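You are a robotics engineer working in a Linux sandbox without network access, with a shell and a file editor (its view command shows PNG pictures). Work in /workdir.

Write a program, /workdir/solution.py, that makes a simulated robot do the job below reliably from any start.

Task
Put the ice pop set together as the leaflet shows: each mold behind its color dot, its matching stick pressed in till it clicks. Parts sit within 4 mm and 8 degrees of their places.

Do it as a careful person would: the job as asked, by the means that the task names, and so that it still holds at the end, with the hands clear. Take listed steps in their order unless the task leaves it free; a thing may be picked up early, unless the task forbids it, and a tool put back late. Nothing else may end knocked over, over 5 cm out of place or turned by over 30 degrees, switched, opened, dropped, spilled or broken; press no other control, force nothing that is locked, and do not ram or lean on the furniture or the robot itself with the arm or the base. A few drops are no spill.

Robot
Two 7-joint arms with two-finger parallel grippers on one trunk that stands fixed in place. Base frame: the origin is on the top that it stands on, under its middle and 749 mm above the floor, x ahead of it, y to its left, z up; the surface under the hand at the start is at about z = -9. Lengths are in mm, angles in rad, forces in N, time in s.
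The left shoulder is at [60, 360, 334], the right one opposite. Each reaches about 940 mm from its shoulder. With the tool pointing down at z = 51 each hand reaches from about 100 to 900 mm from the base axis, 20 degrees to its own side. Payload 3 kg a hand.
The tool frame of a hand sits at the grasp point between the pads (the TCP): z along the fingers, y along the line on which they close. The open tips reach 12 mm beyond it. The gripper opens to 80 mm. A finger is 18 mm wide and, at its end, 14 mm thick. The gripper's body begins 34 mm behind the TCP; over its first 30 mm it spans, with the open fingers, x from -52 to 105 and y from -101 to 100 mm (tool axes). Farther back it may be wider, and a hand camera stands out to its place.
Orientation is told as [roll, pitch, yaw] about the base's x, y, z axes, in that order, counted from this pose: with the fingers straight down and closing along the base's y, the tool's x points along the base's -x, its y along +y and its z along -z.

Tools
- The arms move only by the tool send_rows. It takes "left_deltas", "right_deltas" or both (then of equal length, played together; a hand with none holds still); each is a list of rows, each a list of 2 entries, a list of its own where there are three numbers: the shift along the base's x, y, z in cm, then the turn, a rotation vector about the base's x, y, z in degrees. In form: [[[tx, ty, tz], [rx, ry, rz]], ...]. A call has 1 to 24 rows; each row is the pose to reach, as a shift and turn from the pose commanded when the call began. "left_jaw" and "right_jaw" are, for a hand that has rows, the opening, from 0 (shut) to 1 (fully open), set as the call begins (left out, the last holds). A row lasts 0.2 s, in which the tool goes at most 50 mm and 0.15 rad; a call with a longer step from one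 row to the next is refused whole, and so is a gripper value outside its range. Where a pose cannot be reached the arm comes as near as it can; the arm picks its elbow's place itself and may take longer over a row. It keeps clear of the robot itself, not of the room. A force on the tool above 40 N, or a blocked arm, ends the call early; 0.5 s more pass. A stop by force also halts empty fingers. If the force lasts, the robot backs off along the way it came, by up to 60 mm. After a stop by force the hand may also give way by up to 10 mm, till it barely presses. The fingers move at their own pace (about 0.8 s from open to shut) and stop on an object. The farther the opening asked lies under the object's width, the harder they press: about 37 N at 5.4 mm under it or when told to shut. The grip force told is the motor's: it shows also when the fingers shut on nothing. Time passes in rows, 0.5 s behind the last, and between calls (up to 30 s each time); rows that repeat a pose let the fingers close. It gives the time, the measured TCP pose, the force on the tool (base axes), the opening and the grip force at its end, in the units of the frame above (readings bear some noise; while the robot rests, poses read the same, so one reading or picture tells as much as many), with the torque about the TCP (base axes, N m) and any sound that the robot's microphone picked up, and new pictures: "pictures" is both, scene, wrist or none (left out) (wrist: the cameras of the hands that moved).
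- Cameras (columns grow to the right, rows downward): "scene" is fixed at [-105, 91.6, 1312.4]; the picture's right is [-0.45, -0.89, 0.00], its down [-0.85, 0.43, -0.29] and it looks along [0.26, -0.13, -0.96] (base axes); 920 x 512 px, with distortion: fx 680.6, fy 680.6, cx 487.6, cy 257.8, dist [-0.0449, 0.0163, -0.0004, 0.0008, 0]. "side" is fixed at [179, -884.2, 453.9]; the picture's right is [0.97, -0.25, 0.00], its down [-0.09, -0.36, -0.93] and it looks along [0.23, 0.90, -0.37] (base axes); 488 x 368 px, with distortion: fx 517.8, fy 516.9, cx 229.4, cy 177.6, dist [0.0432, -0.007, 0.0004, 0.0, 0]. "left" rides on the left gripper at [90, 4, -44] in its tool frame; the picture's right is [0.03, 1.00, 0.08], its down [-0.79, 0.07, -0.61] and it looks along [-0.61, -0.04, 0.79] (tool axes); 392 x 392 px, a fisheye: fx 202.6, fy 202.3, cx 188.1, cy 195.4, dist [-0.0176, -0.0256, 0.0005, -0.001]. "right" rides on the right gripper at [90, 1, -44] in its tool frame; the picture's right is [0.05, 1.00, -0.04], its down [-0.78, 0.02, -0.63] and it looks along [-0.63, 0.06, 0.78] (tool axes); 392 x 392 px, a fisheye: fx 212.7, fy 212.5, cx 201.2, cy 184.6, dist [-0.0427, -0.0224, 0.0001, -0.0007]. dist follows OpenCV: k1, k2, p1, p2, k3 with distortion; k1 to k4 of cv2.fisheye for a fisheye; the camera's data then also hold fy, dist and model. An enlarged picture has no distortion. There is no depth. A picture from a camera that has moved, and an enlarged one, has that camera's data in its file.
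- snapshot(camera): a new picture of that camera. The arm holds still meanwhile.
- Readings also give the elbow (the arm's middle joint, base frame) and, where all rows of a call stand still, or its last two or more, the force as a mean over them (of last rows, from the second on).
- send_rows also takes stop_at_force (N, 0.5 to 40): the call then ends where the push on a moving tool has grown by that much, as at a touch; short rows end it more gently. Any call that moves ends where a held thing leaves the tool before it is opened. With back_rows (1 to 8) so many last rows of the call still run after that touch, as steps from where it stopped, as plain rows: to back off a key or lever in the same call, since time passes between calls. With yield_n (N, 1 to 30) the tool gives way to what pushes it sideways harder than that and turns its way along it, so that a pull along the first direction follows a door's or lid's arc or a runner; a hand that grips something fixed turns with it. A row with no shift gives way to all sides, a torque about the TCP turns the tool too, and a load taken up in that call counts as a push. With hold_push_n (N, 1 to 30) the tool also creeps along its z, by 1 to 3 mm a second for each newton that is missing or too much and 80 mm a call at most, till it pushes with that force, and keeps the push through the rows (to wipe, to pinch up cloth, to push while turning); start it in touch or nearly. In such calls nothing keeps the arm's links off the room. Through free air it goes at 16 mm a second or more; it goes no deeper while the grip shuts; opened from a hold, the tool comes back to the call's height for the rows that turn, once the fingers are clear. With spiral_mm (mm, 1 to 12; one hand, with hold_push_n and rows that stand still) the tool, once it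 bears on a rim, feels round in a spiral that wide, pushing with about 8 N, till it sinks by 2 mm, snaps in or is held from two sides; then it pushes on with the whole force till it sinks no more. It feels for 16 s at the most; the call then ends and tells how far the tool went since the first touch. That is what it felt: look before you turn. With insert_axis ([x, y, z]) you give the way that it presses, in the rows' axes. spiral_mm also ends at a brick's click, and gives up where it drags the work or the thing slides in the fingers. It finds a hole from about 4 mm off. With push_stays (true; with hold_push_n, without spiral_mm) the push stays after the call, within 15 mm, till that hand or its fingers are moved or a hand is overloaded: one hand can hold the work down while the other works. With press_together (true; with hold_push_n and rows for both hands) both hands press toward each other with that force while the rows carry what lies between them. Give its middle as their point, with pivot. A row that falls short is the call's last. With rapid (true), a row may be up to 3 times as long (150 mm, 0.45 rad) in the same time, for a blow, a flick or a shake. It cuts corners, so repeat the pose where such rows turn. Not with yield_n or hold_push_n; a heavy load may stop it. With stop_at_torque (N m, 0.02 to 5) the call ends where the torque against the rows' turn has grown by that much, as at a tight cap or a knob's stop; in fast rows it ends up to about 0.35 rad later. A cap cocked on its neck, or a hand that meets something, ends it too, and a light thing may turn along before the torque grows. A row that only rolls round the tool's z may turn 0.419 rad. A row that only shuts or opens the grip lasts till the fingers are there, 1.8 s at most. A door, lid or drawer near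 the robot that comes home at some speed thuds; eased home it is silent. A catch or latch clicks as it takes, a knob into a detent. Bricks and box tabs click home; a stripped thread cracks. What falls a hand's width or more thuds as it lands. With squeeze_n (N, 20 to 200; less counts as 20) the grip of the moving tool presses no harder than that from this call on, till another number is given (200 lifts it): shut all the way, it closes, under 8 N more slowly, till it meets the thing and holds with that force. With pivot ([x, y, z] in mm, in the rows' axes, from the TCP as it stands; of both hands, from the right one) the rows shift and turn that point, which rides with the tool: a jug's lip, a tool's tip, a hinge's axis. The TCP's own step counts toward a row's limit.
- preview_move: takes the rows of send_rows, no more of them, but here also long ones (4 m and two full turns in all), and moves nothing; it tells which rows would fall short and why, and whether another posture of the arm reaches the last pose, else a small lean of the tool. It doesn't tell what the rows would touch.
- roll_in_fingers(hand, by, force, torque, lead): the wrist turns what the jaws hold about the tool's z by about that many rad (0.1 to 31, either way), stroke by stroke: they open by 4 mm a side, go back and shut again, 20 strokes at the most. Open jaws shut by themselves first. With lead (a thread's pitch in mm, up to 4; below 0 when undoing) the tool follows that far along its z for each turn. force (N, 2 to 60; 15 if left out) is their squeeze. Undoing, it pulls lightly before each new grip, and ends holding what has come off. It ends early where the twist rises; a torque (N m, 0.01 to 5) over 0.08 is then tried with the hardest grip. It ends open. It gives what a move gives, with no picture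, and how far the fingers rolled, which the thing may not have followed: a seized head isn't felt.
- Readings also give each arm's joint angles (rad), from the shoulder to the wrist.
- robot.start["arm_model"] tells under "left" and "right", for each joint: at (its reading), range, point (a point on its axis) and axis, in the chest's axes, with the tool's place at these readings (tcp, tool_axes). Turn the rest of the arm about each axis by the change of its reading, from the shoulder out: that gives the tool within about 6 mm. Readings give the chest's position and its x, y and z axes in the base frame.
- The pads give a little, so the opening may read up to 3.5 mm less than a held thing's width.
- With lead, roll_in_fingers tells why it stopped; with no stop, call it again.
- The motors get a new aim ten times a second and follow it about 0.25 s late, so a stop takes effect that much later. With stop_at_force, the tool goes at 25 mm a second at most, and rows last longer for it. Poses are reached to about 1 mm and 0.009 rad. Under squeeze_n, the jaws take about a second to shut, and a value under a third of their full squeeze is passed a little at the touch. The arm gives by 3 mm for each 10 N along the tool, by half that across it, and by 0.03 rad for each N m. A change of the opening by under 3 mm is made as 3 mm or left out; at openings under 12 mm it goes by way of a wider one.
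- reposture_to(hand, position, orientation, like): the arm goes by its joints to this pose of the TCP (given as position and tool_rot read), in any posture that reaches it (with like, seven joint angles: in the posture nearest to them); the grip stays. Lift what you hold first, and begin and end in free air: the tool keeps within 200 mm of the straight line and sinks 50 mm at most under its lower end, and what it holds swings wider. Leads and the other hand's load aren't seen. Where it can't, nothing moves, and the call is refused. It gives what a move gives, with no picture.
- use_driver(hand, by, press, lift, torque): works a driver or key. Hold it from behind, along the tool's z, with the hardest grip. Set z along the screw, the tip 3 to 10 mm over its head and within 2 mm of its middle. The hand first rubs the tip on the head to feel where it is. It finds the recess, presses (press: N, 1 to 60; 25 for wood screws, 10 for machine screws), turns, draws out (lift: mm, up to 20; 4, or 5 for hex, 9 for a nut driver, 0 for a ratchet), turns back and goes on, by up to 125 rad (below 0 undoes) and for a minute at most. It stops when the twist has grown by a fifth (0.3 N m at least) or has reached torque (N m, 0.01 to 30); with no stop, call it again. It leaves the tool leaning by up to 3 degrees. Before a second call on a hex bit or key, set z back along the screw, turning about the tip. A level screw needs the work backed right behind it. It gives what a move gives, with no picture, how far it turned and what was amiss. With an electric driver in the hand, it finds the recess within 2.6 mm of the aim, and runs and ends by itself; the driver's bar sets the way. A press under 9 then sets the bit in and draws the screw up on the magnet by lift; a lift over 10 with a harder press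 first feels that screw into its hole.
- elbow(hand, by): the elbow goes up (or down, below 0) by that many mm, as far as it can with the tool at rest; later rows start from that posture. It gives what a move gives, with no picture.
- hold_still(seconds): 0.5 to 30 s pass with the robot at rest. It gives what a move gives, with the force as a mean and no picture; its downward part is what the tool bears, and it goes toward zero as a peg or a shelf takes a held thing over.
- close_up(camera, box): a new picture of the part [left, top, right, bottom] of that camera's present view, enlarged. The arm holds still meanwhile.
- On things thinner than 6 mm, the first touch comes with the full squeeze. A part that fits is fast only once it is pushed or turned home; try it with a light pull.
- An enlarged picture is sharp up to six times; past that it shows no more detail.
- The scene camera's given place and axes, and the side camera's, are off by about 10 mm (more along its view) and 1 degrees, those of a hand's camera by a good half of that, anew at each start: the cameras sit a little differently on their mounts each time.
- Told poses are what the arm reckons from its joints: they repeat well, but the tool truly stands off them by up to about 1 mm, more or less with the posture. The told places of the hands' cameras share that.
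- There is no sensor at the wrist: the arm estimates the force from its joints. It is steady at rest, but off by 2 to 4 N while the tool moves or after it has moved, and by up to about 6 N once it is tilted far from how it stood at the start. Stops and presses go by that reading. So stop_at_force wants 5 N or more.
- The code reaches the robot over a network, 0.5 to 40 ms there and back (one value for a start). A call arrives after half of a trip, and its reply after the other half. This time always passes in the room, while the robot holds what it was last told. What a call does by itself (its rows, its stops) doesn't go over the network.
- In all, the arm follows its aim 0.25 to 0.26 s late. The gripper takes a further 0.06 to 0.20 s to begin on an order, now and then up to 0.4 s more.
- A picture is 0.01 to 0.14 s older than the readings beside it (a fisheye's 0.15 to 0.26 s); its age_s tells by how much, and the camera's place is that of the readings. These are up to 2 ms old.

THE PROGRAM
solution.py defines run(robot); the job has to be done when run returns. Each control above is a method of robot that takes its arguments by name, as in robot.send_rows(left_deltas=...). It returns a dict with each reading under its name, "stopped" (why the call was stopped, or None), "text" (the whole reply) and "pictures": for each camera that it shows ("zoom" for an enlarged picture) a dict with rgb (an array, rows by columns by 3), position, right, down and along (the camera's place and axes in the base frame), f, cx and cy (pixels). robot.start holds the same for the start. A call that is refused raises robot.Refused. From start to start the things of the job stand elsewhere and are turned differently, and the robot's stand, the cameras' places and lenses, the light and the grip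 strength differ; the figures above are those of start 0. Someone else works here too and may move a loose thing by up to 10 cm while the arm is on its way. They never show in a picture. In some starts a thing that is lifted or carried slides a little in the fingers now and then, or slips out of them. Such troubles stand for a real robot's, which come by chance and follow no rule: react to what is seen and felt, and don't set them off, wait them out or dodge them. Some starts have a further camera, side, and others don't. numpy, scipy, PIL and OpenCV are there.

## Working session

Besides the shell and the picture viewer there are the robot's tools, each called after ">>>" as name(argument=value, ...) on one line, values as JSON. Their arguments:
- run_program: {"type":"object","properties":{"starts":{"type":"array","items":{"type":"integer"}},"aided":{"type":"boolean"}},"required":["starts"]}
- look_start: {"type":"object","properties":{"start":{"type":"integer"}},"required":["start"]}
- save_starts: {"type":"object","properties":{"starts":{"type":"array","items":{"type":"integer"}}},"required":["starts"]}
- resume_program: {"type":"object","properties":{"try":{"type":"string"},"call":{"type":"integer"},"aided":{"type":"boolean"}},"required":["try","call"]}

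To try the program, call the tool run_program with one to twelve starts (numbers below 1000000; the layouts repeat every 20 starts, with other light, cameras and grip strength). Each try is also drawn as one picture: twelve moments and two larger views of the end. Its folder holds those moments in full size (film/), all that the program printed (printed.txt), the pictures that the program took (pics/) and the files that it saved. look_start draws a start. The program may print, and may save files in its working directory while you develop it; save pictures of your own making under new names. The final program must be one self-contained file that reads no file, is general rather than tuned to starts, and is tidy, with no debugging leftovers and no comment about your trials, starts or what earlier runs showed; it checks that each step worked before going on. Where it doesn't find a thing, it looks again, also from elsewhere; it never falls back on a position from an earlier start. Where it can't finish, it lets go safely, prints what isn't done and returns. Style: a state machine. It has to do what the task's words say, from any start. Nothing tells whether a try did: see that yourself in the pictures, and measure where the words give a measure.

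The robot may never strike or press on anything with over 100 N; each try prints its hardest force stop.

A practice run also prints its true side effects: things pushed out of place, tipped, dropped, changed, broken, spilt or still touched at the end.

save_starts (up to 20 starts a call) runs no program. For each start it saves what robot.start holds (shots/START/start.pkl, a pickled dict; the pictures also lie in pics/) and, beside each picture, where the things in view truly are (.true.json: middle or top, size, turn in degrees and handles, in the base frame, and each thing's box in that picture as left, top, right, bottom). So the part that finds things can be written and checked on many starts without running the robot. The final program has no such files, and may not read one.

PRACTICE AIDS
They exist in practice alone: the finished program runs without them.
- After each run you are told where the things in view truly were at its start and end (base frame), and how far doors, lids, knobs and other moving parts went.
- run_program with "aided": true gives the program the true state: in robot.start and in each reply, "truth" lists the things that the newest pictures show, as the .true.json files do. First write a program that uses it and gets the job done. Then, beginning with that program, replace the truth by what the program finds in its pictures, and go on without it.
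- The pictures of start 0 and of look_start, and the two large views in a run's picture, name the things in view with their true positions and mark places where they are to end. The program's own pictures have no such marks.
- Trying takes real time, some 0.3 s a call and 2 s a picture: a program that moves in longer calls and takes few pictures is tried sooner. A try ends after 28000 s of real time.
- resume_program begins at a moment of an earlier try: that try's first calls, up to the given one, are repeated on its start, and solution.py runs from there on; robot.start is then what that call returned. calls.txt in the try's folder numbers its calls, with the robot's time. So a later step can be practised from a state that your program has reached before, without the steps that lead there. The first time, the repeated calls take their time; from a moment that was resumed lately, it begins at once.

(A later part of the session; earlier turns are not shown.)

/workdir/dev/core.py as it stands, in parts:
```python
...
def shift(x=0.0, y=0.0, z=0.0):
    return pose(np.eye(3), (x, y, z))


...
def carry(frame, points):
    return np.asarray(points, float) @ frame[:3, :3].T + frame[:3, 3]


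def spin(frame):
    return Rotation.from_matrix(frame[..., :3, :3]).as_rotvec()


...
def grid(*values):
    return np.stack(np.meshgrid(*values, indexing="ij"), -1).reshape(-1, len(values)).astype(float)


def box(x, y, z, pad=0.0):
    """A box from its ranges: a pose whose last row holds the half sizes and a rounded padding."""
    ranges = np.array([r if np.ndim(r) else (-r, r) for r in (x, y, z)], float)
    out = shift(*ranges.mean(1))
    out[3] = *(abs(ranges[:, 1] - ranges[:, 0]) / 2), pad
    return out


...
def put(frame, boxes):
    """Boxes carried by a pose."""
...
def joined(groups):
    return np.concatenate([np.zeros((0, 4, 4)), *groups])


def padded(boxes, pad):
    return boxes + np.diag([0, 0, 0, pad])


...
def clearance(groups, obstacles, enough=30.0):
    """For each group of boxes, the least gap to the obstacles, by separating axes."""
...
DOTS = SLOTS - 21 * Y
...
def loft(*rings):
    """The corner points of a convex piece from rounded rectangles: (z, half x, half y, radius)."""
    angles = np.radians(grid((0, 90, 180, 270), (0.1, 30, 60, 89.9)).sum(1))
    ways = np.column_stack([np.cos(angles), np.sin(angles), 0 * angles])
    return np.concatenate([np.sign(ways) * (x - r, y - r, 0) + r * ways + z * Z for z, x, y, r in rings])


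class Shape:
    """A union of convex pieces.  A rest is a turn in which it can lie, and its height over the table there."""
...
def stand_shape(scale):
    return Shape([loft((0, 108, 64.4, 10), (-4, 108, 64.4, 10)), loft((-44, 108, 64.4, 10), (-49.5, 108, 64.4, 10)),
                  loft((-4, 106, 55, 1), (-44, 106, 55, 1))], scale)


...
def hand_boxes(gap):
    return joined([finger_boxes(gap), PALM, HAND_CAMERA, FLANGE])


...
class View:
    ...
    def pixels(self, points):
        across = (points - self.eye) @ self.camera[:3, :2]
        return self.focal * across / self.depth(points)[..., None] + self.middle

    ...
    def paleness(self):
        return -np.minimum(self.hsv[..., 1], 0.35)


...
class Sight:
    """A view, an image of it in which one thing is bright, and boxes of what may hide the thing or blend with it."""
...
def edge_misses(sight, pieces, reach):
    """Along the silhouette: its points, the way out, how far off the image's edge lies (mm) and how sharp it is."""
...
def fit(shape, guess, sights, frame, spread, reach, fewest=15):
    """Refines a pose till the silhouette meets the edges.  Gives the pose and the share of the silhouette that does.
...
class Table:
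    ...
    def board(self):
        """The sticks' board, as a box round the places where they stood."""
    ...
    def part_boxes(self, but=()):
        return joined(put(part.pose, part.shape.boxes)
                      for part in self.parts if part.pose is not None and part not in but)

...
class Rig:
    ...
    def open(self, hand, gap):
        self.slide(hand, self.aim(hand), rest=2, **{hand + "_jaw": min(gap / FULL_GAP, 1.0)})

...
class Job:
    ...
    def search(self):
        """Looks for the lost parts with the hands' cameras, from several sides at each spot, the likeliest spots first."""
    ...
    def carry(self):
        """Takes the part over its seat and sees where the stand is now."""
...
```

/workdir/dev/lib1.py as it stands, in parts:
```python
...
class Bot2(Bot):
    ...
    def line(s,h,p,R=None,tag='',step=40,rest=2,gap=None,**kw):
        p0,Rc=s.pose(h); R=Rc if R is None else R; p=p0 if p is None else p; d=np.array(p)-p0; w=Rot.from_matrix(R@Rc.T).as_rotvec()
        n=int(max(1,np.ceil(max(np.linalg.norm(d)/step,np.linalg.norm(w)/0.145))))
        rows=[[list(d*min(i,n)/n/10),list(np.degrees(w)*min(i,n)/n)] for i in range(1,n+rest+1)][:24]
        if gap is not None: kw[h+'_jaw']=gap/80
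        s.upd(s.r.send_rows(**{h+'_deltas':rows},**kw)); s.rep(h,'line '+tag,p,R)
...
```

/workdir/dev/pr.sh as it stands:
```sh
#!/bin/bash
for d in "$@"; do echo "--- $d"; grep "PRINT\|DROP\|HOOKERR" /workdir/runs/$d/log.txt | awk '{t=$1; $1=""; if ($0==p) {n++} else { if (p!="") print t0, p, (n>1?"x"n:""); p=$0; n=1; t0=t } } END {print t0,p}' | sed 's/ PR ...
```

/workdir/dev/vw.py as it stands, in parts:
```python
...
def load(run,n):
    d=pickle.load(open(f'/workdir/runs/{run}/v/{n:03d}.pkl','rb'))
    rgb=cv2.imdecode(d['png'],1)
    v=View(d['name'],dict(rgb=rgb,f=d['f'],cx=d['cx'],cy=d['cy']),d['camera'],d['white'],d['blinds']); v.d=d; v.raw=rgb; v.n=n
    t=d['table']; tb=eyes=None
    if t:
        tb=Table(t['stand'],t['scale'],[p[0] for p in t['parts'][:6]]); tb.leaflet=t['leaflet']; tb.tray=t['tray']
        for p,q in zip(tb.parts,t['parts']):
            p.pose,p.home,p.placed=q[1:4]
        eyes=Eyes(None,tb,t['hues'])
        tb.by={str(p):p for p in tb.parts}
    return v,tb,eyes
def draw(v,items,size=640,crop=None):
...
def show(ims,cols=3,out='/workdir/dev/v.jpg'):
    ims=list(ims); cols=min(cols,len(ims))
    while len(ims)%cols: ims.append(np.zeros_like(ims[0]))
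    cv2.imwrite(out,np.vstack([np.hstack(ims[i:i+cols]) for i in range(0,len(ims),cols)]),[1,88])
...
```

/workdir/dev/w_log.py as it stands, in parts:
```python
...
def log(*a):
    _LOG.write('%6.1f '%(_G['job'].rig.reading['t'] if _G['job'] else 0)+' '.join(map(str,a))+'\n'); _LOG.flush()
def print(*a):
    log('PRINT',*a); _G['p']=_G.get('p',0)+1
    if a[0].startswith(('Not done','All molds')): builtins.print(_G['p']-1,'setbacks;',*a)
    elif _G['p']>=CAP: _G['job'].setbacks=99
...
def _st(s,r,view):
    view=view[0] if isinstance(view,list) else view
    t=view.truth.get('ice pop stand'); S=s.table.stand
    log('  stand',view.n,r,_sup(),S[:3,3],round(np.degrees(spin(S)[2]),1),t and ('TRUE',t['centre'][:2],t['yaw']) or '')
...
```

```bash
cd /workdir; dev/pr.sh 022_start42 022_start43 022_start44 022_start46 022_start47 022_start49 022_start51 | grep -v "injected"
```

```text
--- 022_start42
162.3  DROP orange mold [340. 134.6 151.7] 
515.0  green mold, set_in: it met something on its way in x2
682.6  DROP yellow stick [ 302.4 -251.6 196.7] 
766.8  DROP orange stick [ 250.2 -171.3 204.5] 
919.0  DROP orange stick [ 399.9 -119.7 214.4] 
1665.6  All molds are in the stand and all sticks have clicked.
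--- 022_start43
431.2  DROP green mold [341.4 11.3 196.7] 
551.0  purple mold, hand_over: it left the fingers 
809.0  DROP red mold [406.5 178.8 166.4] 
944.3  green mold, make_room: no hand can get at it 
1133.3  DROP orange stick [ 307. -385.4 210.6] 
1228.8  DROP red stick [ 320.5 -197.5 333.1] 
1699.3  blue stick, carry: it left the fingers 
1776.0  blue stick, make_room: no hand can get at it x2
1810.9  Not done: green mold, blue stick, green stick.
--- 022_start44
144.8  orange mold, approach: it isn't where it was 
194.9  DROP orange mold [408.7 214.4 131.2] 
453.5  DROP blue mold [404.6 220. 143. ] 
935.7  DROP red stick [268.5 -66.2 216.7] 
1029.3  DROP red stick [256.8 -43.8 199.6] 
1084.1  red mold, inspect: the red mold doesn't sit right 
1114.0  red stick, pick: the fingers didn't get round it x5
1430.8  red stick, pick: it isn't where it was x3
1592.2  red mold, approach: it isn't where it was 
2182.7  red mold, search: it is nowhere to be seen x2
2923.5  green stick, carry: the stand isn't where it was 
2948.5  green stick, set_in: it met something on its way in x8
3140.1  Not done: red mold, red stick, green stick.
--- 022_start46
532.6  DROP yellow stick [ 362.9 -219.2 232.9] 
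690.1  DROP red stick [312.1 -49.8 225.1] 
846.6  DROP yellow stick [340.7 -44.6 206.8] 
943.5  yellow stick, pick: the fingers didn't get round it 
1001.9  DROP yellow stick [ 570.9 -223.7 190.9] 
1544.7  yellow stick, search: it is nowhere to be seen 
1775.5  Not done: yellow stick.
--- 022_start47
94.2  DROP yellow mold [372.1 21.8 212.5] 
357.3  red mold, pick: it left the fingers 
482.4  DROP red mold [429.8 369.5 94.2] 
833.3  purple mold, pick: it left the fingers 
987.0  DROP yellow stick [369.4 -55.1 229.6] 
1517.5  DROP green stick [ 372.9 -211.4 382.7] 
1712.7  All molds are in the stand and all sticks have clicked.
--- 022_start49
220.6  DROP red mold [308.5 -0. 210.2] 
350.4  DROP yellow mold [312.4 -5.7 225.3] 
660.0  DROP blue mold [219.8 2.3 205.7] 
797.0  DROP blue mold [313.3 11.5 229.7] 
1114.5  purple mold, pick: the fingers didn't get round it 
1550.1  purple stick, set_in: the purple mold doesn't sit right 
1595.2  purple mold, pick: no hand can get at it 
1849.8  purple mold, pick: the fingers didn't get round it 
2037.7  blue stick, check: the blue stick doesn't sit right 
2167.6  green stick, check: the green stick doesn't sit right 
2224.3  green stick, check: the green stick isn't in its place 
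2686.7  green stick, search: it is nowhere to be seen x2
3131.5  green mold, inspect: the green mold doesn't sit right 
3147.8  green mold, pick: no hand can get at it 
3754.8  green mold, search: it is nowhere to be seen x2
4366.3  yellow stick, inspect: the yellow stick doesn't sit right 
4451.2  orange stick, inspect: the orange stick doesn't sit right 
4532.9  red stick, inspect: the red stick doesn't sit right 
4621.2  Not done: green mold, green stick.
--- 022_start51
90.8  DROP yellow mold [344.3 62.1 189.1] 
472.2  DROP green mold [322.1 29.9 158.6] 
758.4  yellow stick, set_in: the yellow mold doesn't sit right 
799.4  DROP yellow stick [495. 336.9 123. ] 
848.5  orange mold, inspect: the orange mold doesn't sit right 
884.5  yellow mold, carry: the stand isn't where it was 
905.5  yellow mold, set_in: it met something on its way in 
917.5  DROP yellow mold [ 438.2 -175.8 213.3] 
971.4  purple mold, inspect: the purple mold doesn't sit right 
1192.5  yellow mold, make_room: no hand can get at it 
1661.0  Not done: yellow mold, yellow stick.
```

```bash
cd /workdir; awk '$1>478 && $1<600' runs/022_start42/log.txt | grep -v "refit\|plan\|posture" | cut -c1-250
```

```text
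 487.2   hold left [80, 81] [0.95] [2.7 0.  0.1] [ 0.3 -0.1 -0.2] ERR [-0.1 -1.2  0. ] tilt 50/50
 492.5     send right [345.8 -16.9 246. ] off [-0.  -0.2 -0.2] gap 27.5 F [ 2.4  0.2 -0.9]   
 493.6     send right [345.8 -16.9 246. ] off [-0.  -0.2 -0.2] gap 27.4 F [ 2.5  0.  -0.8]   
 496.9   hold right [82, 83] [0.95] [ 0.5  0.2 -0.4] [-0.6 -0.4 -0.4] ERR [-0.  -1.2  0.5] tilt 51/51
 496.9 == ROUTE green mold call 351
 496.9 == CARRY green mold call 351
 508.6   watch True [ -56.8 -274.9 -174.1]
 509.5   stand 84 True [0.61] [274.   -6.4  40.3] 92.6 ('TRUE', [278.0, -6.0], 93.0)
 509.5 == SET_IN green mold call 359
 509.5   hold right [86, 87] [0.9] [ 0.2  0.1 -0.1] [-0.6 -0.5 -0.7] ERR [-0.6 -1.   1.4] tilt 0/0
 510.8     send right [307.6 -68.2 181.3] off [0.1 0.2 0.3] gap 27.4 F [1.3 0.1 0.8]   
 513.3     send right [307.8 -68.6 130.4] off [ 0.3 -0.3 -0.6] gap 27.4 F [0.4 0.3 1.3]   
 515.0     send right [308.6 -67.9 113.4] off [ 1.   0.3 38.5] gap 27.4 F [ 0.6 -0.3 -0.1] NOT REACHED stopped in row 6 (right hand): the force on the tool changed by as much as was asked; the commanded pose now lies on the row's line, as far along a
 515.0   hold right [88, 89] [0.82] [0.1 0.3 0.1] [-0.1  0.4 -0.5] ERR [-0.5 -0.6  0.2] tilt 1/2
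 515.0 PRINT green mold, set_in: it met something on its way in
 515.0 == RECOVER green mold call 366
 516.8     send right [307.8 -67.9 113.6] off [-0.8 -0.   0.2] gap 27.4 F [ 1.9 -0.5  0.4]   
 518.7     send right [306.2 -68.8 204.2] off [-1.4 -0.8  0.2] gap 27.4 F [ 1.5 -0.1  0.4]   
 518.7 == SURVEY green mold call 369
 526.0   stand 91 True [0.93] [277.6  -6.4  40.3] 92.2 ('TRUE', [278.0, -6.0], 92.0)
 526.0   stand 91 True [] [277.6  -6.4  40.3] 92.2 ('TRUE', [278.0, -6.0], 92.0)
 526.0 == ROUTE green mold call 376
 526.0 == CARRY green mold call 376
 535.9   watch True [ -63.7 -273.  -173.7]
 536.8   stand 94 True [0.61] [273.5  -6.6  40.3] 92.2 ('TRUE', [278.0, -6.0], 92.0)
 536.8 == SET_IN green mold call 383
 536.8   hold right [96, 97] [0.89] [ 0.6  0.  -0.4] [-0.2  0.6 -0.8] ERR [-0.6 -1.3  1.3] tilt 0/1
 538.1     send right [306.4 -68.7 179.8] off [-0.1 -0.2 -0.9] gap 27.4 F [ 1.  -0.4  0.8]   
 540.6     send right [306.9 -67.9 130.4] off [ 0.4  0.5 -0.3] gap 27.4 F [-0.2 -0.9  0.2]   
 542.1     send right [307.1 -67.8 116.1] off [ 0.6  0.5 41.4] gap 27.4 F [ 1.  -1.9  1.5] NOT REACHED stopped in row 5 (right hand): the force on the tool changed by as much as was asked; the commanded pose now lies on the row's line, as far along a
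 542.1   hold right [98, 99] [0.81] [ 0.6  0.4 -0.6] [-1.5  0.8 -0.5] ERR [-0.1 -0.6  0.6] tilt 1/1
 542.1 PRINT green mold, set_in: it met something on its way in
 542.1 == RECOVER green mold call 390
 544.0     send right [307.1 -67.7 116.2] off [0.  0.1 0.1] gap 27.4 F [ 1.  -1.6  0.4]   
 545.7     send right [305.8 -68.6 204.3] off [-1.1 -0.8  0.3] gap 27.4 F [0.4 0.2 0.8]   
 545.7 == SURVEY green mold call 393
 553.0   stand 101 True [0.94] [277.6  -6.4  40.3] 92.3 ('TRUE', [278.0, -6.0], 92.0)
 553.0   stand 101 True [] [277.6  -6.4  40.3] 92.3 ('TRUE', [278.0, -6.0], 92.0)
 553.0 == ROUTE green mold call 400
 553.0 == CARRY green mold call 400
 562.0   watch True [ -64.5 -277.  -168.1]
 563.0   stand 104 True [0.62] [274.7  -6.7  40.3] 93.1 ('TRUE', [278.0, -6.0], 92.0)
 563.0 == SET_IN green mold call 406
 563.0   hold right [106, 107] [0.87] [ 0.4  0.5 -0.6] [-1.1  0.6 -0.6] ERR [-0.5 -0.6  1. ] tilt 0/1
 564.2     send right [309.3 -68.4 180. ] off [ 0.1 -0.2 -0.5] gap 27.4 F [ 1.6 -0.2  2. ]   
 566.7     send right [309.5 -67.9 130.3] off [ 0.3  0.2 -0.2] gap 27.4 F [-0.1  0.1  1.1]   
 570.0     send right [309.7 -67.7  74.8] off [0.4 0.3 0.3] gap 27.4 F [0.2 0.4 1.8] NOT REACHED stopped in row 12 (right hand): the force on the tool changed by as much as was asked; the commanded pose now lies on the row's line, as far along as the
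 574.5 == CHECK green mold call 414
 574.5 == CHOOSE green mold call 416
 574.5 == APPROACH purple mold call 416
 590.7 == PICK purple mold call 424
```

```bash
cd /workdir; awk '$1>500 && $1<760' runs/022_start51/log.txt | grep "refit yellow mold\|stand\|== INSP\|hold.* \[1[12]" | cut -c1-170;  awk '$1>850 && $1<906' runs/022_start51/log.txt | grep -v posture | cut -c1-170
```

```text
 506.6 == INSPECT None call 344
 528.9   stand 89 True [0.93] [ 362.2 -119.5   38.2] 6.3 ('TRUE', [362.0, -120.0], 6.0)
 528.9   refit yellow mold [89, 90, 91, 92] [0.97] [1.  0.3] ERR [ 0.7 -0.3 -0. ] tilt 0/0
 610.1   stand 99 True [0.86] [ 361.9 -119.7   38.2] 6.1 ('TRUE', [362.0, -120.0], 6.0)
 712.0   stand 109 True [0.79] [ 363.3 -120.5   38.2] 5.6 ('TRUE', [363.0, -121.0], 6.0)
 712.0   hold left [111, 112] [0.94] [ 1.6 -0.  -1.6] [ 0.8 -0.4 -0.1] ERR [-0.   0.6 -0.3] tilt 1/1
 758.4   stand 117 True [0.71] [ 362.8 -120.8   38.2] 5.7 ('TRUE', [363.0, -121.0], 6.0)
 758.4   hold right [119, 120] [0.94] [-0.   0.1 -0.5] [-0.1 -0.1 -0.4] ERR [ 0.1 -0.3  1.2] tilt 0/0
 758.4   refit yellow mold [121, 122] [0.52] [3.1 0.3] ERR [ 0.2  3.4 -0.1] tilt 0/12
 758.4   refit yellow mold [121, 122] [0.99] [ 8.5 11.8] ERR [ 0.8  0.6 -0. ] tilt 12/12
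 850.5 == SURVEY orange mold call 563
 855.1   stand 145 True [1.0] [ 362.7 -120.8   38.2] 5.6 ('TRUE', [363.0, -121.0], 6.0)
 855.1   stand 145 True [] [ 362.7 -120.8   38.2] 5.6 ('TRUE', [363.0, -121.0], 6.0)
 855.1   refit yellow mold [146, 147] [0.99] [0.8 0.1] ERR [ 1.5  1.  -0. ] tilt 12/12
 855.1   refit orange mold [146, 147] [1.0] [0.4 0.1] ERR [0.6 0.2 0.1] tilt 11/11
 855.1   refit yellow stick [146, 147] [0.89] [1.  0.2] ERR [ 0.2  0.5 -0.8] tilt 105/106
 855.1   refit orange stick [146, 147] [0.97] [0.2 0.1] ERR [ 0.2 -1.7  0.5] tilt 0/0
 855.1   refit red stick [146, 147] [0.99] [0.9 2.1] ERR [ 0.3 -0.7  0.4] tilt 0/0
 855.1   refit purple stick [146, 147] [1.0] [0.6 0. ] ERR [ 0.1 -1.   0.5] tilt 0/0
 855.1   refit blue stick [146, 147] [1.0] [0.6 1.3] ERR [ 0.2 -1.   0.5] tilt 0/0
 855.1   refit green stick [146, 147] [0.99] [0.1 0.2] ERR [ 1.1 -0.7  0.5] tilt 0/0
 855.1 == CHOOSE orange mold call 569
 855.1   plan yellow mold cost 2.3 right z -5 w 28 open 42 tilt 12 lift 110 [ 0.7  0.1  0.   2.4 -0.2  0.8  0.8]
 855.1 == APPROACH yellow mold call 569
 855.1   plan yellow mold cost 2.3 right z -5 w 28 open 42 tilt 12 lift 110 [ 0.7  0.1  0.   2.4 -0.2  0.8  0.8]
 865.3   refit orange mold [148] [0.97] [1.  0.1] ERR [0.3 0.8 0. ] tilt 11/11
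 865.3   refit yellow mold [148] [0.92] [1.  0.5] ERR [ 1.3  1.5 -0. ] tilt 12/12
 865.3 == PICK yellow mold call 574
 865.3   plan yellow mold cost 2.2 right z -5 w 28 open 42 tilt 12 lift 110 [ 0.7  0.1  0.   2.4 -0.2  0.8  0.8]
 868.6   refit yellow mold [149] [0.97] [1.2 0.2] ERR [ 0.3  0.7 -0.1] tilt 12/12
 873.8     send right [424.3 -76.   73.3] off [ 0.3 -0.  -0.4] gap 27.8 F [ 0.2 -0.2 -0.6]   
 874.9     send right [424.3 -76.   73.3] off [ 0.3 -0.  -0.4] gap 27.8 F [ 0.1 -0.3 -0.6]   
 876.0     send right [423.6 -75.6  98.3] off [-0.4  0.3 -0.4] gap 27.8 F [ 0.1 -1.1 -2.3]   
 877.5     send right [423.7 -75.8 184.2] off [-0.3  0.2  0.5] gap 27.8 F [ 1.1 -1.  -1.3]   
 877.5 == ROUTE yellow mold call 583
 877.5 == CARRY yellow mold call 583
 883.6   watch True [ -28.3  284.2 -172.8]
 884.5   stand 150 False [0.59] [ 362.7 -120.8   38.2] 5.6 ('TRUE', [364.0, -125.0], 3.0)
 884.5 PRINT yellow mold, carry: the stand isn't where it was
 884.5 == RECOVER yellow mold call 589
 886.4     send right [424.7 -83.4 199.4] off [0.2 0.4 0.1] gap 27.8 F [0.5 0.7 0.6]   
 887.1     send right [424.2 -83.6 200.7] off [-0.5 -0.2 -0.2] gap 27.8 F [1.4 0.8 0.2]   
 887.1 == SURVEY yellow mold call 592
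 891.8   stand 153 True [1.0] [ 364.  -124.4   38.2] 3.5 ('TRUE', [364.0, -125.0], 3.0)
 891.8   stand 153 True [] [ 364.  -124.4   38.2] 3.5 ('TRUE', [364.0, -125.0], 3.0)
 891.8   refit orange mold [154, 155] [1.0] [5. 2.] ERR [0.6 0.5 0. ] tilt 11/11
 891.8   refit yellow stick [154, 155] [0.91] [1.  0.2] ERR [ 0.2  0.5 -0.8] tilt 105/106
 891.8   refit orange stick [154, 155] [0.0] [0. 0.] ERR [ 0.  -1.5  0.5] tilt 0/0
 891.8   refit red stick [154, 155] [0.99] [0.8 2.1] ERR [ 0.3 -0.7  0.4] tilt 0/0
 891.8   refit purple stick [154, 155] [1.0] [0.6 0.1] ERR [ 0.1 -1.   0.5] tilt 0/0
 891.8   refit blue stick [154, 155] [1.0] [0.5 1.3] ERR [ 0.2 -1.   0.5] tilt 0/0
 891.8   refit green stick [154, 155] [0.71] [0.5 1.4] ERR [ 1.  -1.2  0.5] tilt 0/0
 891.8   spot orange stick [154] 0 0.62 None
 891.8   spot orange stick [155] 0.0 0.62 None
 891.8   spot orange stick [154] 0 0.62 None
 891.8   spot orange stick [155] 0.0 0.62 None
 891.8 == ROUTE yellow mold call 598
 891.8 == CARRY yellow mold call 598
 899.1   watch True [ -17.9  286.2 -171.9]
 900.0   stand 156 True [0.66] [ 364.2 -127.    38.2] 3.3 ('TRUE', [364.0, -125.0], 3.0)
 900.0 == SET_IN yellow mold call 604
 900.0   hold right [158, 159] [0.98] [-0.3  0.1  0.1] [-0.  -0.   0.2] ERR [0.3 0.2 0.5] tilt 0/0
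 901.4     send right [427.5 -92.2 179.8] off [0.4 0.4 0.4] gap 27.8 F [0.7 0.1 0.1]   
 903.9     send right [427.3 -92.6 129.8] off [ 0.2 -0.   0.4] gap 27.8 F [ 0.7 -0.3 -1.4]   
 905.5     send right [427.3 -92.3 111.8] off [ 0.2  0.2 38.4] gap 27.8 F [ 0.8  1.9 -1.4] NOT REACHED stopped in row 6 (right hand): the force on the tool changed by as 
 905.5   hold right [160, 161] [0.99] [-0.6 -0.1 -0.2] [0.7 0.1 0.1] ERR [ 0.3  0.2 -0.5] tilt 1/0
 905.5 PRINT yellow mold, set_in: it met something on its way in
 905.5 == RECOVER yellow mold call 611
```

```bash
cd /workdir; awk '$1>622 && $1<700' runs/022_start51/log.txt | grep -v posture | cut -c1-170 | head -24; cd dev; cat > t_st.py <<'E'
from vw import *
ims=[]
for run,ns in (('022_start42',(84,85)),('022_start51',(156,157)),('022_start51',(117,118))):
    for n in ns:
        v,tb,e=load(run,n); h=v.d['hold']; v.blinds=joined([v.blinds,put(v.d['tools'][h[0]]@h[2],padded(tb.by[h[1]].shape.boxes,1.5))])
        s=Sight(v,v.paleness(),joined([tb.part_boxes(),tb.board()]),joined([]))
        pts,out,miss,sh=edge_misses(s,[carry(tb.stand,p) for p in tb.stand_shape.pieces],6)
        im=draw(v,[],520); k=520/max(v.raw.shape[:2])
        for p,o,m,q in zip(pts,out,miss,sh):
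            a=(v.pixels(p)*k).astype(int); b=(v.pixels(p+o*m)*k).astype(int)
            cv2.circle(im,tuple(a),1,(255,0,0),-1); cv2.line(im,tuple(a),tuple(b),(0,0,255) if q>0.06 else (0,255,255),1)
        ims.append(im)
show([ims[i] for i in (0,2,4,1,3,5)])
E
python3 t_st.py
```

```text
 639.7   refit green mold [105] [1.0] [0.7 0.9] ERR [ 0.7 -0.1 -1.3] tilt 85/85
 639.7 == PICK green mold call 415
 639.7   plan green mold cost 15.6 right z -41 w 21 open 34 tilt 10 lift 110 [ 0.7  0.3  0.1  2.2 -0.2  0.8 -3.4]
 645.4   refit green mold [106] [0.86] [0.3 1.9] ERR [-0.3  0.3 -1.3] tilt 85/85
 650.3     send right [418.1 -12.1  15.9] off [ 0.2  0.3 -0.3] gap 21.4 F [ 0.8  1.1 -1.5]   
 651.5     send right [418.1 -12.1  15.9] off [ 0.2  0.3 -0.3] gap 21.4 F [ 0.8  1.2 -1.5]   
 652.6     send right [417.7 -12.4  41.2] off [-0.2 -0.  -0.1] gap 21.4 F [-0.1  1.  -2. ]   
 654.1     send right [417.1 -12.6 126.5] off [-0.8 -0.2  0.3] gap 21.4 F [ 0.4  0.3 -1.4]   
 654.1 == ROUTE green mold call 425
 654.1 == LAY_DOWN green mold call 425
 654.1   plan green mold cost 5.7 left z -5 w 28 open 42 tilt 47 lift 110 [ 0.   0.1 -0.1  2.8  1.1  0.9  0.3]
 660.2     send right [336.3 154.9  64.8] off [-0.3 -0.1 -0.6] gap 21.4 F [-0.4  1.  -1. ]   
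 663.4     send right [336.2 154.8  19.7] off [-0.4 -0.3  1.3] gap 21.4 F [0.3 0.3 0.5] NOT REACHED stopped in row 12 (right hand): the force on the tool changed by as mu
 667.6 == CHOOSE green mold call 431
 667.6   plan green mold cost 5.8 left z -5 w 28 open 42 tilt 47 lift 110 [ 0.   0.1 -0.1  2.8  1.1  0.9  0.3]
 667.6 == APPROACH green mold call 431
 667.6   plan green mold cost 5.8 left z -5 w 28 open 42 tilt 47 lift 110 [ 0.   0.1 -0.1  2.8  1.1  0.9  0.3]
 684.9   refit green mold [107] [1.0] [1.5 1.5] ERR [ 0.5 -0.2 -0.9] tilt 85/85
 684.9 == PICK green mold call 438
 684.9   plan green mold cost 5.7 left z -5 w 28 open 42 tilt 47 lift 110 [ 0.   0.1 -0.1  2.8  1.1  0.9  0.3]
 690.4   refit green mold [108] [0.97] [1.2 0.1] ERR [ 0.4  1.  -0.8] tilt 85/85
 695.4     send left [343.2 190.8  18.2] off [-0.6 -0.  -0.3] gap 28.8 F [ 0.2  3.4 -1.8]   
 696.5     send left [343.2 190.8  18.2] off [-0.6 -0.  -0.3] gap 28.8 F [ 0.1  3.3 -1.8]   
 697.6     send left [343.5 190.5  44.2] off [-0.3 -0.4  0.7] gap 28.8 F [-1.   1.9 -1.5]   
```

View /workdir/dev/v.jpg

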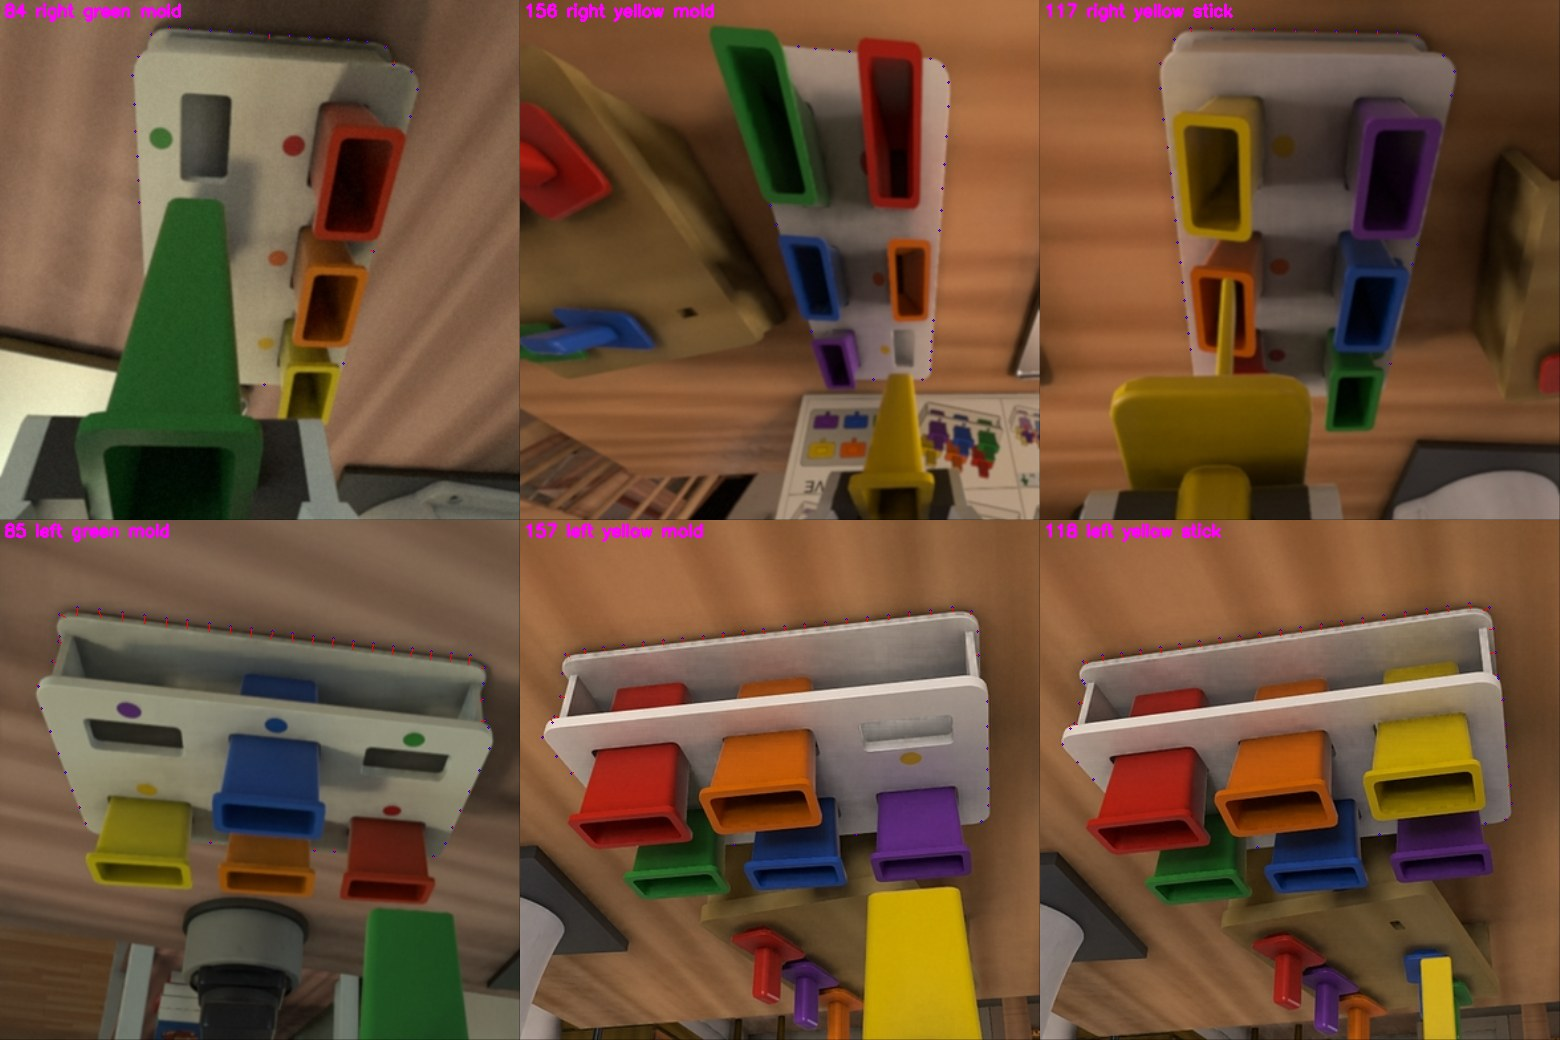

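```bash
cd /workdir/dev; cat > t_st2.py <<'E'
from vw import *
import re,glob,time
R=[]
for f in sorted(sum((glob.glob('/workdir/runs/'+g+'/log.txt') for g in sys.argv[1:]),[])):
    run=f.split('/')[-2]; prev=''
    for l in open(f):
        m=re.search(r'  stand (\d+) ',l)
        if m and 'watch True' in prev:
            n=int(m.group(1)); V=[load(run,n),load(run,n+1)]; v,tb,e=V[0]; views=[x[0] for x in V]
            t=v.d['truth'].get('ice pop stand') or views[1].d['truth'].get('ice pop stand'); h=v.d['hold']
            if not t: continue
            for w in views: w.blinds=joined([w.blinds,put(v.d['tools'][h[0]]@h[2],padded(tb.by[h[1]].shape.boxes,1.5))])
            sc=tb.scale; SP=(8,8,0.1,1e-3,1e-3,0.1); scr=joined([tb.part_boxes(),tb.board()])
            g=tb.stand
            a=fit(tb.stand_shape,g,[Sight(w,w.paleness(),scr,joined([])) for w in views],g,SP,10)
            top=Shape([loft((0,108,64.4,10),(-4,108,64.4,10))],sc)
            low=put(g,np.array([box(106*sc,62*sc,(-44*sc,-49.5*sc)),box(104*sc,53*sc,(-8*sc,-44*sc))]))
            b=fit(top,g,[Sight(w,w.paleness(),scr,low) for w in views],g,SP,10)
            dots=Shape([loft((0,5.8,5.8,5.8))+d for d in DOTS],sc)
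            c=fit(dots,b[0],[Sight(w,w.hsv[...,1].copy(),scr,joined([])) for w in views],b[0],(2,2,0.01,1e-4,1e-4,0.02),4)
            E=[(x[0][:2,3]-t['centre'][:2])@g[:2,:2] for x in (a,b,c)]
            R.append([*[abs(x).max() for x in E],a[1],b[1],c[1],*[abs((np.degrees(spin(x[0])[2])-t['yaw']+180)%360-180) for x in (a,b,c)]])
            if max(R[-1][1:3])>2 or min(R[-1][4:6])<0.6: print(run,n,h[1],np.array(R[-1]),flush=True)
R=np.array(R); print(len(R)); 
for q in (0,1,5,50,95,99,100): print(q,np.percentile(R,q,axis=0))
E
timeout 570 python3 t_st2.py '016_*' '017_*' '021_*' '022_*'
```

```text
0Traceback (most recent call last):
  File "/workdir/dev/t_st2.py", line 25, in <module>
    for q in (0,1,5,50,95,99,100): print(q,np.percentile(R,q,axis=0))
                                           ~~~~~~~~~~~~~^^^^^^^^^^^^
    return _quantile_unchecked(
        a, q, axis, out, overwrite_input, method, keepdims, weights)
    return _ureduce(a,
                    func=_quantile_ureduce_func,
    ...<5 lines>...
                    overwrite_input=overwrite_input,
                    method=method)
    r = func(a, **kwargs)
    result = _quantile(arr,
                       quantiles=q,
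    ...<2 lines>...
                       out=out,
                       weights=wgt)
    slices_having_nans = np.isnan(arr[-1, ...])
                                  ~~~^^^^^^^^^
IndexError: index -1 is out of bounds for axis 0 with size 0
```

```bash
cd /workdir/dev; python3 - <<'E'
s=open('t_st2.py').read()
s=s.replace("        if m and 'watch True' in prev:","        was,prev=prev,l\n        if m and 'watch True' in was:")
open('t_st2.py','w').write(s)
E
timeout 570 python3 t_st2.py '016_*' '017_*' '021_*' '022_*' 2>&1 | tail -50
```

```text
016_start23 137 green stick [2.12 0.65 0.65 0.86 0.93 0.   0.13 0.25 0.25]
016_start29 111 orange stick [0.34 1.   1.   0.99 1.   0.   0.4  0.37 0.37]
022_start44 507 green stick [0.99 1.64 1.25 0.7  0.83 0.56 0.5  0.42 0.31]
022_start44 519 green stick [0.94 1.46 1.44 0.71 0.83 0.59 0.45 0.44 0.31]
022_start44 531 green stick [0.9  1.54 1.39 0.72 0.82 0.58 0.41 0.44 0.31]
022_start44 543 green stick [0.73 1.56 1.57 0.67 0.83 0.58 0.62 0.41 0.31]
022_start44 555 green stick [1.1  1.46 1.42 0.74 0.83 0.58 0.43 0.42 0.32]
022_start44 567 green stick [0.94 1.59 1.63 0.67 0.84 0.58 0.57 0.37 0.29]
022_start44 579 green stick [0.97 1.53 1.3  0.73 0.82 0.58 0.38 0.45 0.32]
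022_start44 591 green stick [0.89 1.45 1.19 0.76 0.84 0.59 0.38 0.44 0.3 ]
022_start49 203 orange stick [0.87 0.24 0.24 0.97 0.98 0.   0.32 0.01 0.01]
022_start49 288 green stick [0.68 0.92 0.69 0.72 0.57 0.94 0.77 0.5  0.62]
395
0 [0.03 0.02 0.03 0.59 0.57 0.   0.   0.   0.  ]
1 [0.11 0.09 0.1  0.61 0.8  0.57 0.01 0.02 0.02]
5 [0.22 0.17 0.18 0.66 0.83 0.9  0.04 0.05 0.04]
50 [0.74 0.6  0.61 0.8  0.98 1.   0.3  0.28 0.27]
95 [1.86 1.44 1.29 0.97 1.   1.   0.73 0.52 0.52]
99 [2.66 1.59 1.55 0.99 1.   1.   1.09 0.68 0.65]
100 [4.53 1.65 1.63 0.99 1.   1.   1.26 0.85 0.77]
```

```bash
cd /workdir/dev; cat > tilts.py <<'E'
"""print when a seated mold's true tilt or the stand's true place jumps"""
import sys,pickle,glob,numpy as np
for d in sorted(sum((glob.glob('/workdir/runs/'+g) for g in sys.argv[1:]),[])):
    last={}
    for f in sorted(glob.glob(d+'/v/*.pkl')):
        v=pickle.load(open(f,'rb'))
        if not v['table']: continue
        for p in v['table']['parts'][:6]:
            t=v['truth'].get(p[0]+' ice pop mold')
            if t and p[3]:
                if p[0] in last and t['tilt']>last[p[0]][0]+3: print(d[-11:],p[0],'tilt',last[p[0]],'->',t['tilt'],f[-7:-4],v['part'],v['hold'] and 'held')
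                last[p[0]]=t['tilt'],f[-7:-4]
        t=v['truth'].get('ice pop stand')
        if t:
            c=np.r_[t['centre'][:2],t['yaw']]
            if 's' in last and 2.5<abs(c-last['s'][0]).max()<300: print(d[-11:],'stand',c-last['s'][0],last['s'][1],f[-7:-4],v['part'],v['hold'] and 'held')
            last['s']=c,f[-7:-4]
E
python3 tilts.py '016_*' '017_*' '021_*' '022_*'
```

```text
021_start46 blue tilt (0, '132') -> 14 133 yellow stick None
021_start51 red tilt (0, '142') -> 14 143 red stick None
021_start51 orange tilt (0, '212') -> 14 213 green mold held
022_start44 green tilt (0, '165') -> 14 166 red stick None
022_start49 yellow tilt (0, '237') -> 14 238 purple mold None
022_start49 orange tilt (0, '237') -> 14 238 purple mold None
022_start49 red tilt (0, '237') -> 14 238 purple mold None
022_start49 blue tilt (0, '237') -> 10 238 purple mold None
022_start49 green tilt (0, '237') -> 10 238 purple mold None
022_start49 stand [ 1. 57. -8.] 237 238 purple mold None
022_start49 stand [-19. -11.   0.] 305 306 green stick None
022_start51 yellow tilt (0, '106') -> 12 107 green mold None
022_start51 orange tilt (0, '106') -> 11 107 green mold None
022_start51 stand [ 1. -4. -3.] 149 150 yellow mold held
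022_start51 purple tilt (0, '165') -> 9 166 yellow mold None
022_start51 stand [ 0. -4.  1.] 184 185 orange mold held
```

```bash
cd /workdir/dev; cat > t_c.py <<'E'
from vw import *
v,tb,e=load('022_start51',106); T=v.d['tools']['right']@shift(z=50)
print(T)
for n in ('yellow mold','orange mold','red mold'):
    p=tb.by[n]; print(n,carry(inv(T)@p.pose,grid((-25,25),(-14,14),[0])).round().tolist())
    for h in (0,25,50,80): print('   ',h,clearance(put(shift(z=h)@T,hand_boxes(34))[:,None],put(p.pose,p.shape.boxes)).round())
E
python3 t_c.py; cd ..; awk '$1>1825 && $1<1860' runs/022_start49/log.txt | cut -c1-230 | grep -v "refit.*stick\|spot"; grep -n "\[23[5-8]" runs/022_start49/log.txt | cut -c1-120 | head
```

```text
[[  0.35   0.94  -0.04 419.03]
 [  0.92  -0.35  -0.17 -13.65]
 [ -0.17   0.02  -0.98  15.15]
 [  0.     0.     0.     1.  ]]
yellow mold [[-96.0, 14.0, -47.0], [-71.0, 1.0, -52.0], [-73.0, 58.0, -51.0], [-49.0, 46.0, -55.0]]
    0 [30. 30. 30. 30. 30. 30. 27. 23.  9. 30. 30. 30. 30.]
    25 [30. 30. 30. 30. 30. 30. 23. 30. 17. 30. 30. 30. 30.]
    50 [30. 30. 30. 30. 30. 30. 30. 30. 30. 30. 30. 30. 30.]
    80 [30. 30. 30. 30. 30. 30. 30. 30. 30. 30. 30. 30. 30.]
orange mold [[-125.0, -45.0, -43.0], [-100.0, -57.0, -48.0], [-103.0, -0.0, -47.0], [-78.0, -13.0, -51.0]]
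    0 [30. 30. 30. 30. 30. 30. 30. 30. 25. 30. 30. 30. 30.]
    25 [30. 30. 30. 30. 30. 30. 30. 30. 28. 30. 30. 30. 30.]
    50 [30. 30. 30. 30. 30. 30. 30. 30. 30. 30. 30. 30. 30.]
    80 [30. 30. 30. 30. 30. 30. 30. 30. 30. 30. 30. 30. 30.]
red mold [[-154.0, -103.0, -39.0], [-130.0, -116.0, -44.0], [-132.0, -59.0, -43.0], [-107.0, -71.0, -47.0]]
    0 [30. 30. 30. 30. 30. 30. 30. 30. 30. 30. 30. 30. 30.]
    25 [30. 30. 30. 30. 30. 30. 30. 30. 30. 30. 30. 30. 30.]
    50 [30. 30. 30. 30. 30. 30. 30. 30. 30. 30. 30. 30. 30.]
    80 [30. 30. 30. 30. 30. 30. 30. 30. 30. 30. 30. 30. 30.]
1837.7   refit purple mold [243] [0.97] [0.4 0.3] ERR [ 0.  -1.7  0.5] tilt 2/0
1837.7 == PICK purple mold call 1120
1837.7   plan purple mold cost 17.0 left z -5 w 29 open 43 tilt 38 lift 110 [ 0.9 -0.1 -0.   2.7  0.7  1.   0.6]
1847.5   refit purple mold [244] [0.97] [0.4 0.1] ERR [ 0.4 -1.6  0.4] tilt 2/0
1849.8     send left [160.8  39.5 104. ] off [17.3  5.3 23.5] gap 44.1 F [-2.  -1.7  0.3] NOT REACHED stopped in row 3 (left hand): the force on the tool changed by as much as was asked; the commanded pose now lies on the row's li
1849.8 PRINT purple mold, pick: the fingers didn't get round it
1849.8 == RECOVER purple mold call 1125
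1853.0 == SURVEY purple mold call 1128
1857.2   stand 246 True [] [216.8  21.2  44. ] -164.6 ('TRUE', [217.0, 21.0], -165.0)
1857.2 == CHOOSE purple mold call 1134
1857.2 == SEARCH purple mold call 1134
731:1808.2   locate purple mold [238, 239, 240, 241, 242] 0.68 0.68 [143.1  32.7  43.5] ERR [ 0.1 -1.3  0.5] tilt 2/0
973:2256.6     send right [238.4 -31.5 186.7] off [0.  0.1 0.2] gap 79.4 F [0.9 5.5 3.2]   
993:2437.2     send right [235.6 -38.4 186.2] off [ 0.4  0.3 -0.3] gap 79.4 F [0.2 6.4 1.5]   
1023:2710.8     send right [238.5 -31.7 186.9] off [ 0.1 -0.1  0.4] gap 79.4 F [0.3 6.7 2. ]   
```

```bash
cd /workdir; awk '$1>640 && $1<690' runs/022_start51/log.txt | grep "posture\|REF\|repo"; echo; awk '$1>1540 && $1<1810' runs/022_start49/log.txt | cut -c1-200 | grep -v "refit\|spot\| plan .* inf" | grep -v "send.*F \[.*\]   $" | tail -42; echo; awk '$1>2224 && $1<2260' runs/022_start49/log.txt | cut -c1-200 | grep -v "refit\|spot"
```

```text
1550.1   stand 213 True [0.67] [216.7 -37.8  44. ] -156.6 ('TRUE', [216.0, -36.0], -157.0)
1550.1 == SET_IN purple stick call 991
1550.1   hold right [215, 216] [0.84] [ 0.  -0.2  0.4] [ 0.1 -0.2 -0.2] ERR [ 0.1 -0.2  0. ] tilt 0/0
1550.1 PRINT purple stick, set_in: the purple mold doesn't sit right
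1550.1 == RECOVER purple stick call 995
1552.5 == SURVEY purple stick call 997
1552.5 REFUSED reposture_to it found no way there; nothing moved
1556.4 REFUSED reposture_to it found no way there; nothing moved
1567.4   stand 220 True [] [215.7 -36.4  44. ] -156.9 ('TRUE', [216.0, -36.0], -157.0)
1567.4 == ROUTE purple stick call 1010
1567.4 == LAY_DOWN purple stick call 1010
1567.4   plan purple stick cost 4.7 left z 19 w 12 open 26 tilt 24 lift 110 [ 1.6  0.2 -0.8  2.7  2.  -0.2 -1.1]
1587.2 == CHOOSE purple stick call 1019
1587.2   plan purple mold cost 24.8 right z -21 w 44 open 51 tilt 39 lift 63 [ 0.9  0.3  0.6  2.3 -0.4  1.2 -0.2]
1587.2 == APPROACH purple mold call 1019
1587.2   plan purple mold cost 24.8 right z -21 w 44 open 51 tilt 39 lift 63 [ 0.9  0.3  0.6  2.3 -0.4  1.2 -0.2]
1595.2 == PICK purple mold call 1024
1595.2 PRINT purple mold, pick: no hand can get at it
1595.2 == RECOVER purple mold call 1024
1598.8 == SURVEY purple mold call 1027
1604.5   stand 225 True [] [215.7 -36.5  44. ] -156.9 ('TRUE', [216.0, -36.0], -157.0)
1604.5 == CHOOSE purple mold call 1033
1604.5 == MAKE_ROOM purple mold call 1033
1604.5   plan purple mold cost 17.4 left z -23 w 44 open 57 tilt 51 lift 110 [1.3 0.3 0.  2.3 0.1 1.4 0. ]
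1604.5   drag purple mold ('right', array([136.5, -29.2,  97.6]), array([ 85.2, 111.7,  97.6]), [0.0, 0.0, -1.0])
1640.1     send right [136.4 -28.6  96.9] off [-0.3  0.3  5.3] gap 0.0 F [0.2 2.2 0.2] NOT REACHED stopped in row 13 (right hand): the force on the tool changed by as much as was asked; the commanded 
1646.7 == CHOOSE purple mold call 1042
1646.7 == SEARCH purple mold call 1042
1679.3   locate purple mold [228, 229, 230, 231, 232] 0.98 0.98 [142.2 -33.8  43.7] ERR [ 0.2 -0.8 -0.3] tilt 9/9
1720.8   locate purple mold [233, 234, 235, 236, 237] 0.95 0.95 [142.3 -34.4  43.9] ERR [ 0.3 -1.4 -0.1] tilt 10/9
1720.8 == CHOOSE purple mold call 1086
1720.8 == MAKE_ROOM purple mold call 1086
1720.8   plan purple mold cost 16.7 left z -5 w 29 open 43 tilt 39 lift 110 [ 0.3 -0.4  0.5  3.   1.   1.   0.3]
1720.8   drag purple mold ('right', array([142.4, -34.6,  97.6]), array([142.4,  65.4,  97.6]), [0.0, 0.0, -1.0])
1768.9     send right [142.6 -34.2  99.4] off [-0.   0.1  7.8] gap 0.0 F [1.  3.6 2.1] NOT REACHED stopped in row 13 (right hand): the force on the tool changed by as much as was asked; the commanded 
1774.5 == CHOOSE purple mold call 1095
1774.5 == SEARCH purple mold call 1095
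1808.2   locate purple mold [238, 239, 240, 241, 242] 0.68 0.68 [143.1  32.7  43.5] ERR [ 0.1 -1.3  0.5] tilt 2/0
1808.2 == CHOOSE purple mold call 1113
1808.2   plan purple mold cost 17.1 left z -5 w 29 open 43 tilt 38 lift 110 [ 0.9 -0.1 -0.   2.7  0.7  1.   0.6]
1808.2 == APPROACH purple mold call 1113
1808.2   plan purple mold cost 17.1 left z -5 w 29 open 43 tilt 38 lift 110 [ 0.9 -0.1 -0.   2.7  0.7  1.   0.6]

2224.3 == CHECK green stick call 1409
2224.3 PRINT green stick, check: the green stick isn't in its place
2224.3 == RECOVER green stick call 1411
2226.4 == SURVEY green stick call 1413
2234.4   stand 309 True [] [197.3   9.8  44. ] -163.8 ('TRUE', [198.0, 10.0], -164.0)
2234.4 == CHOOSE green stick call 1421
2234.4 == SEARCH green stick call 1421
2256.6     send right [238.4 -31.5 186.7] off [0.  0.1 0.2] gap 79.4 F [0.9 5.5 3.2]   
```

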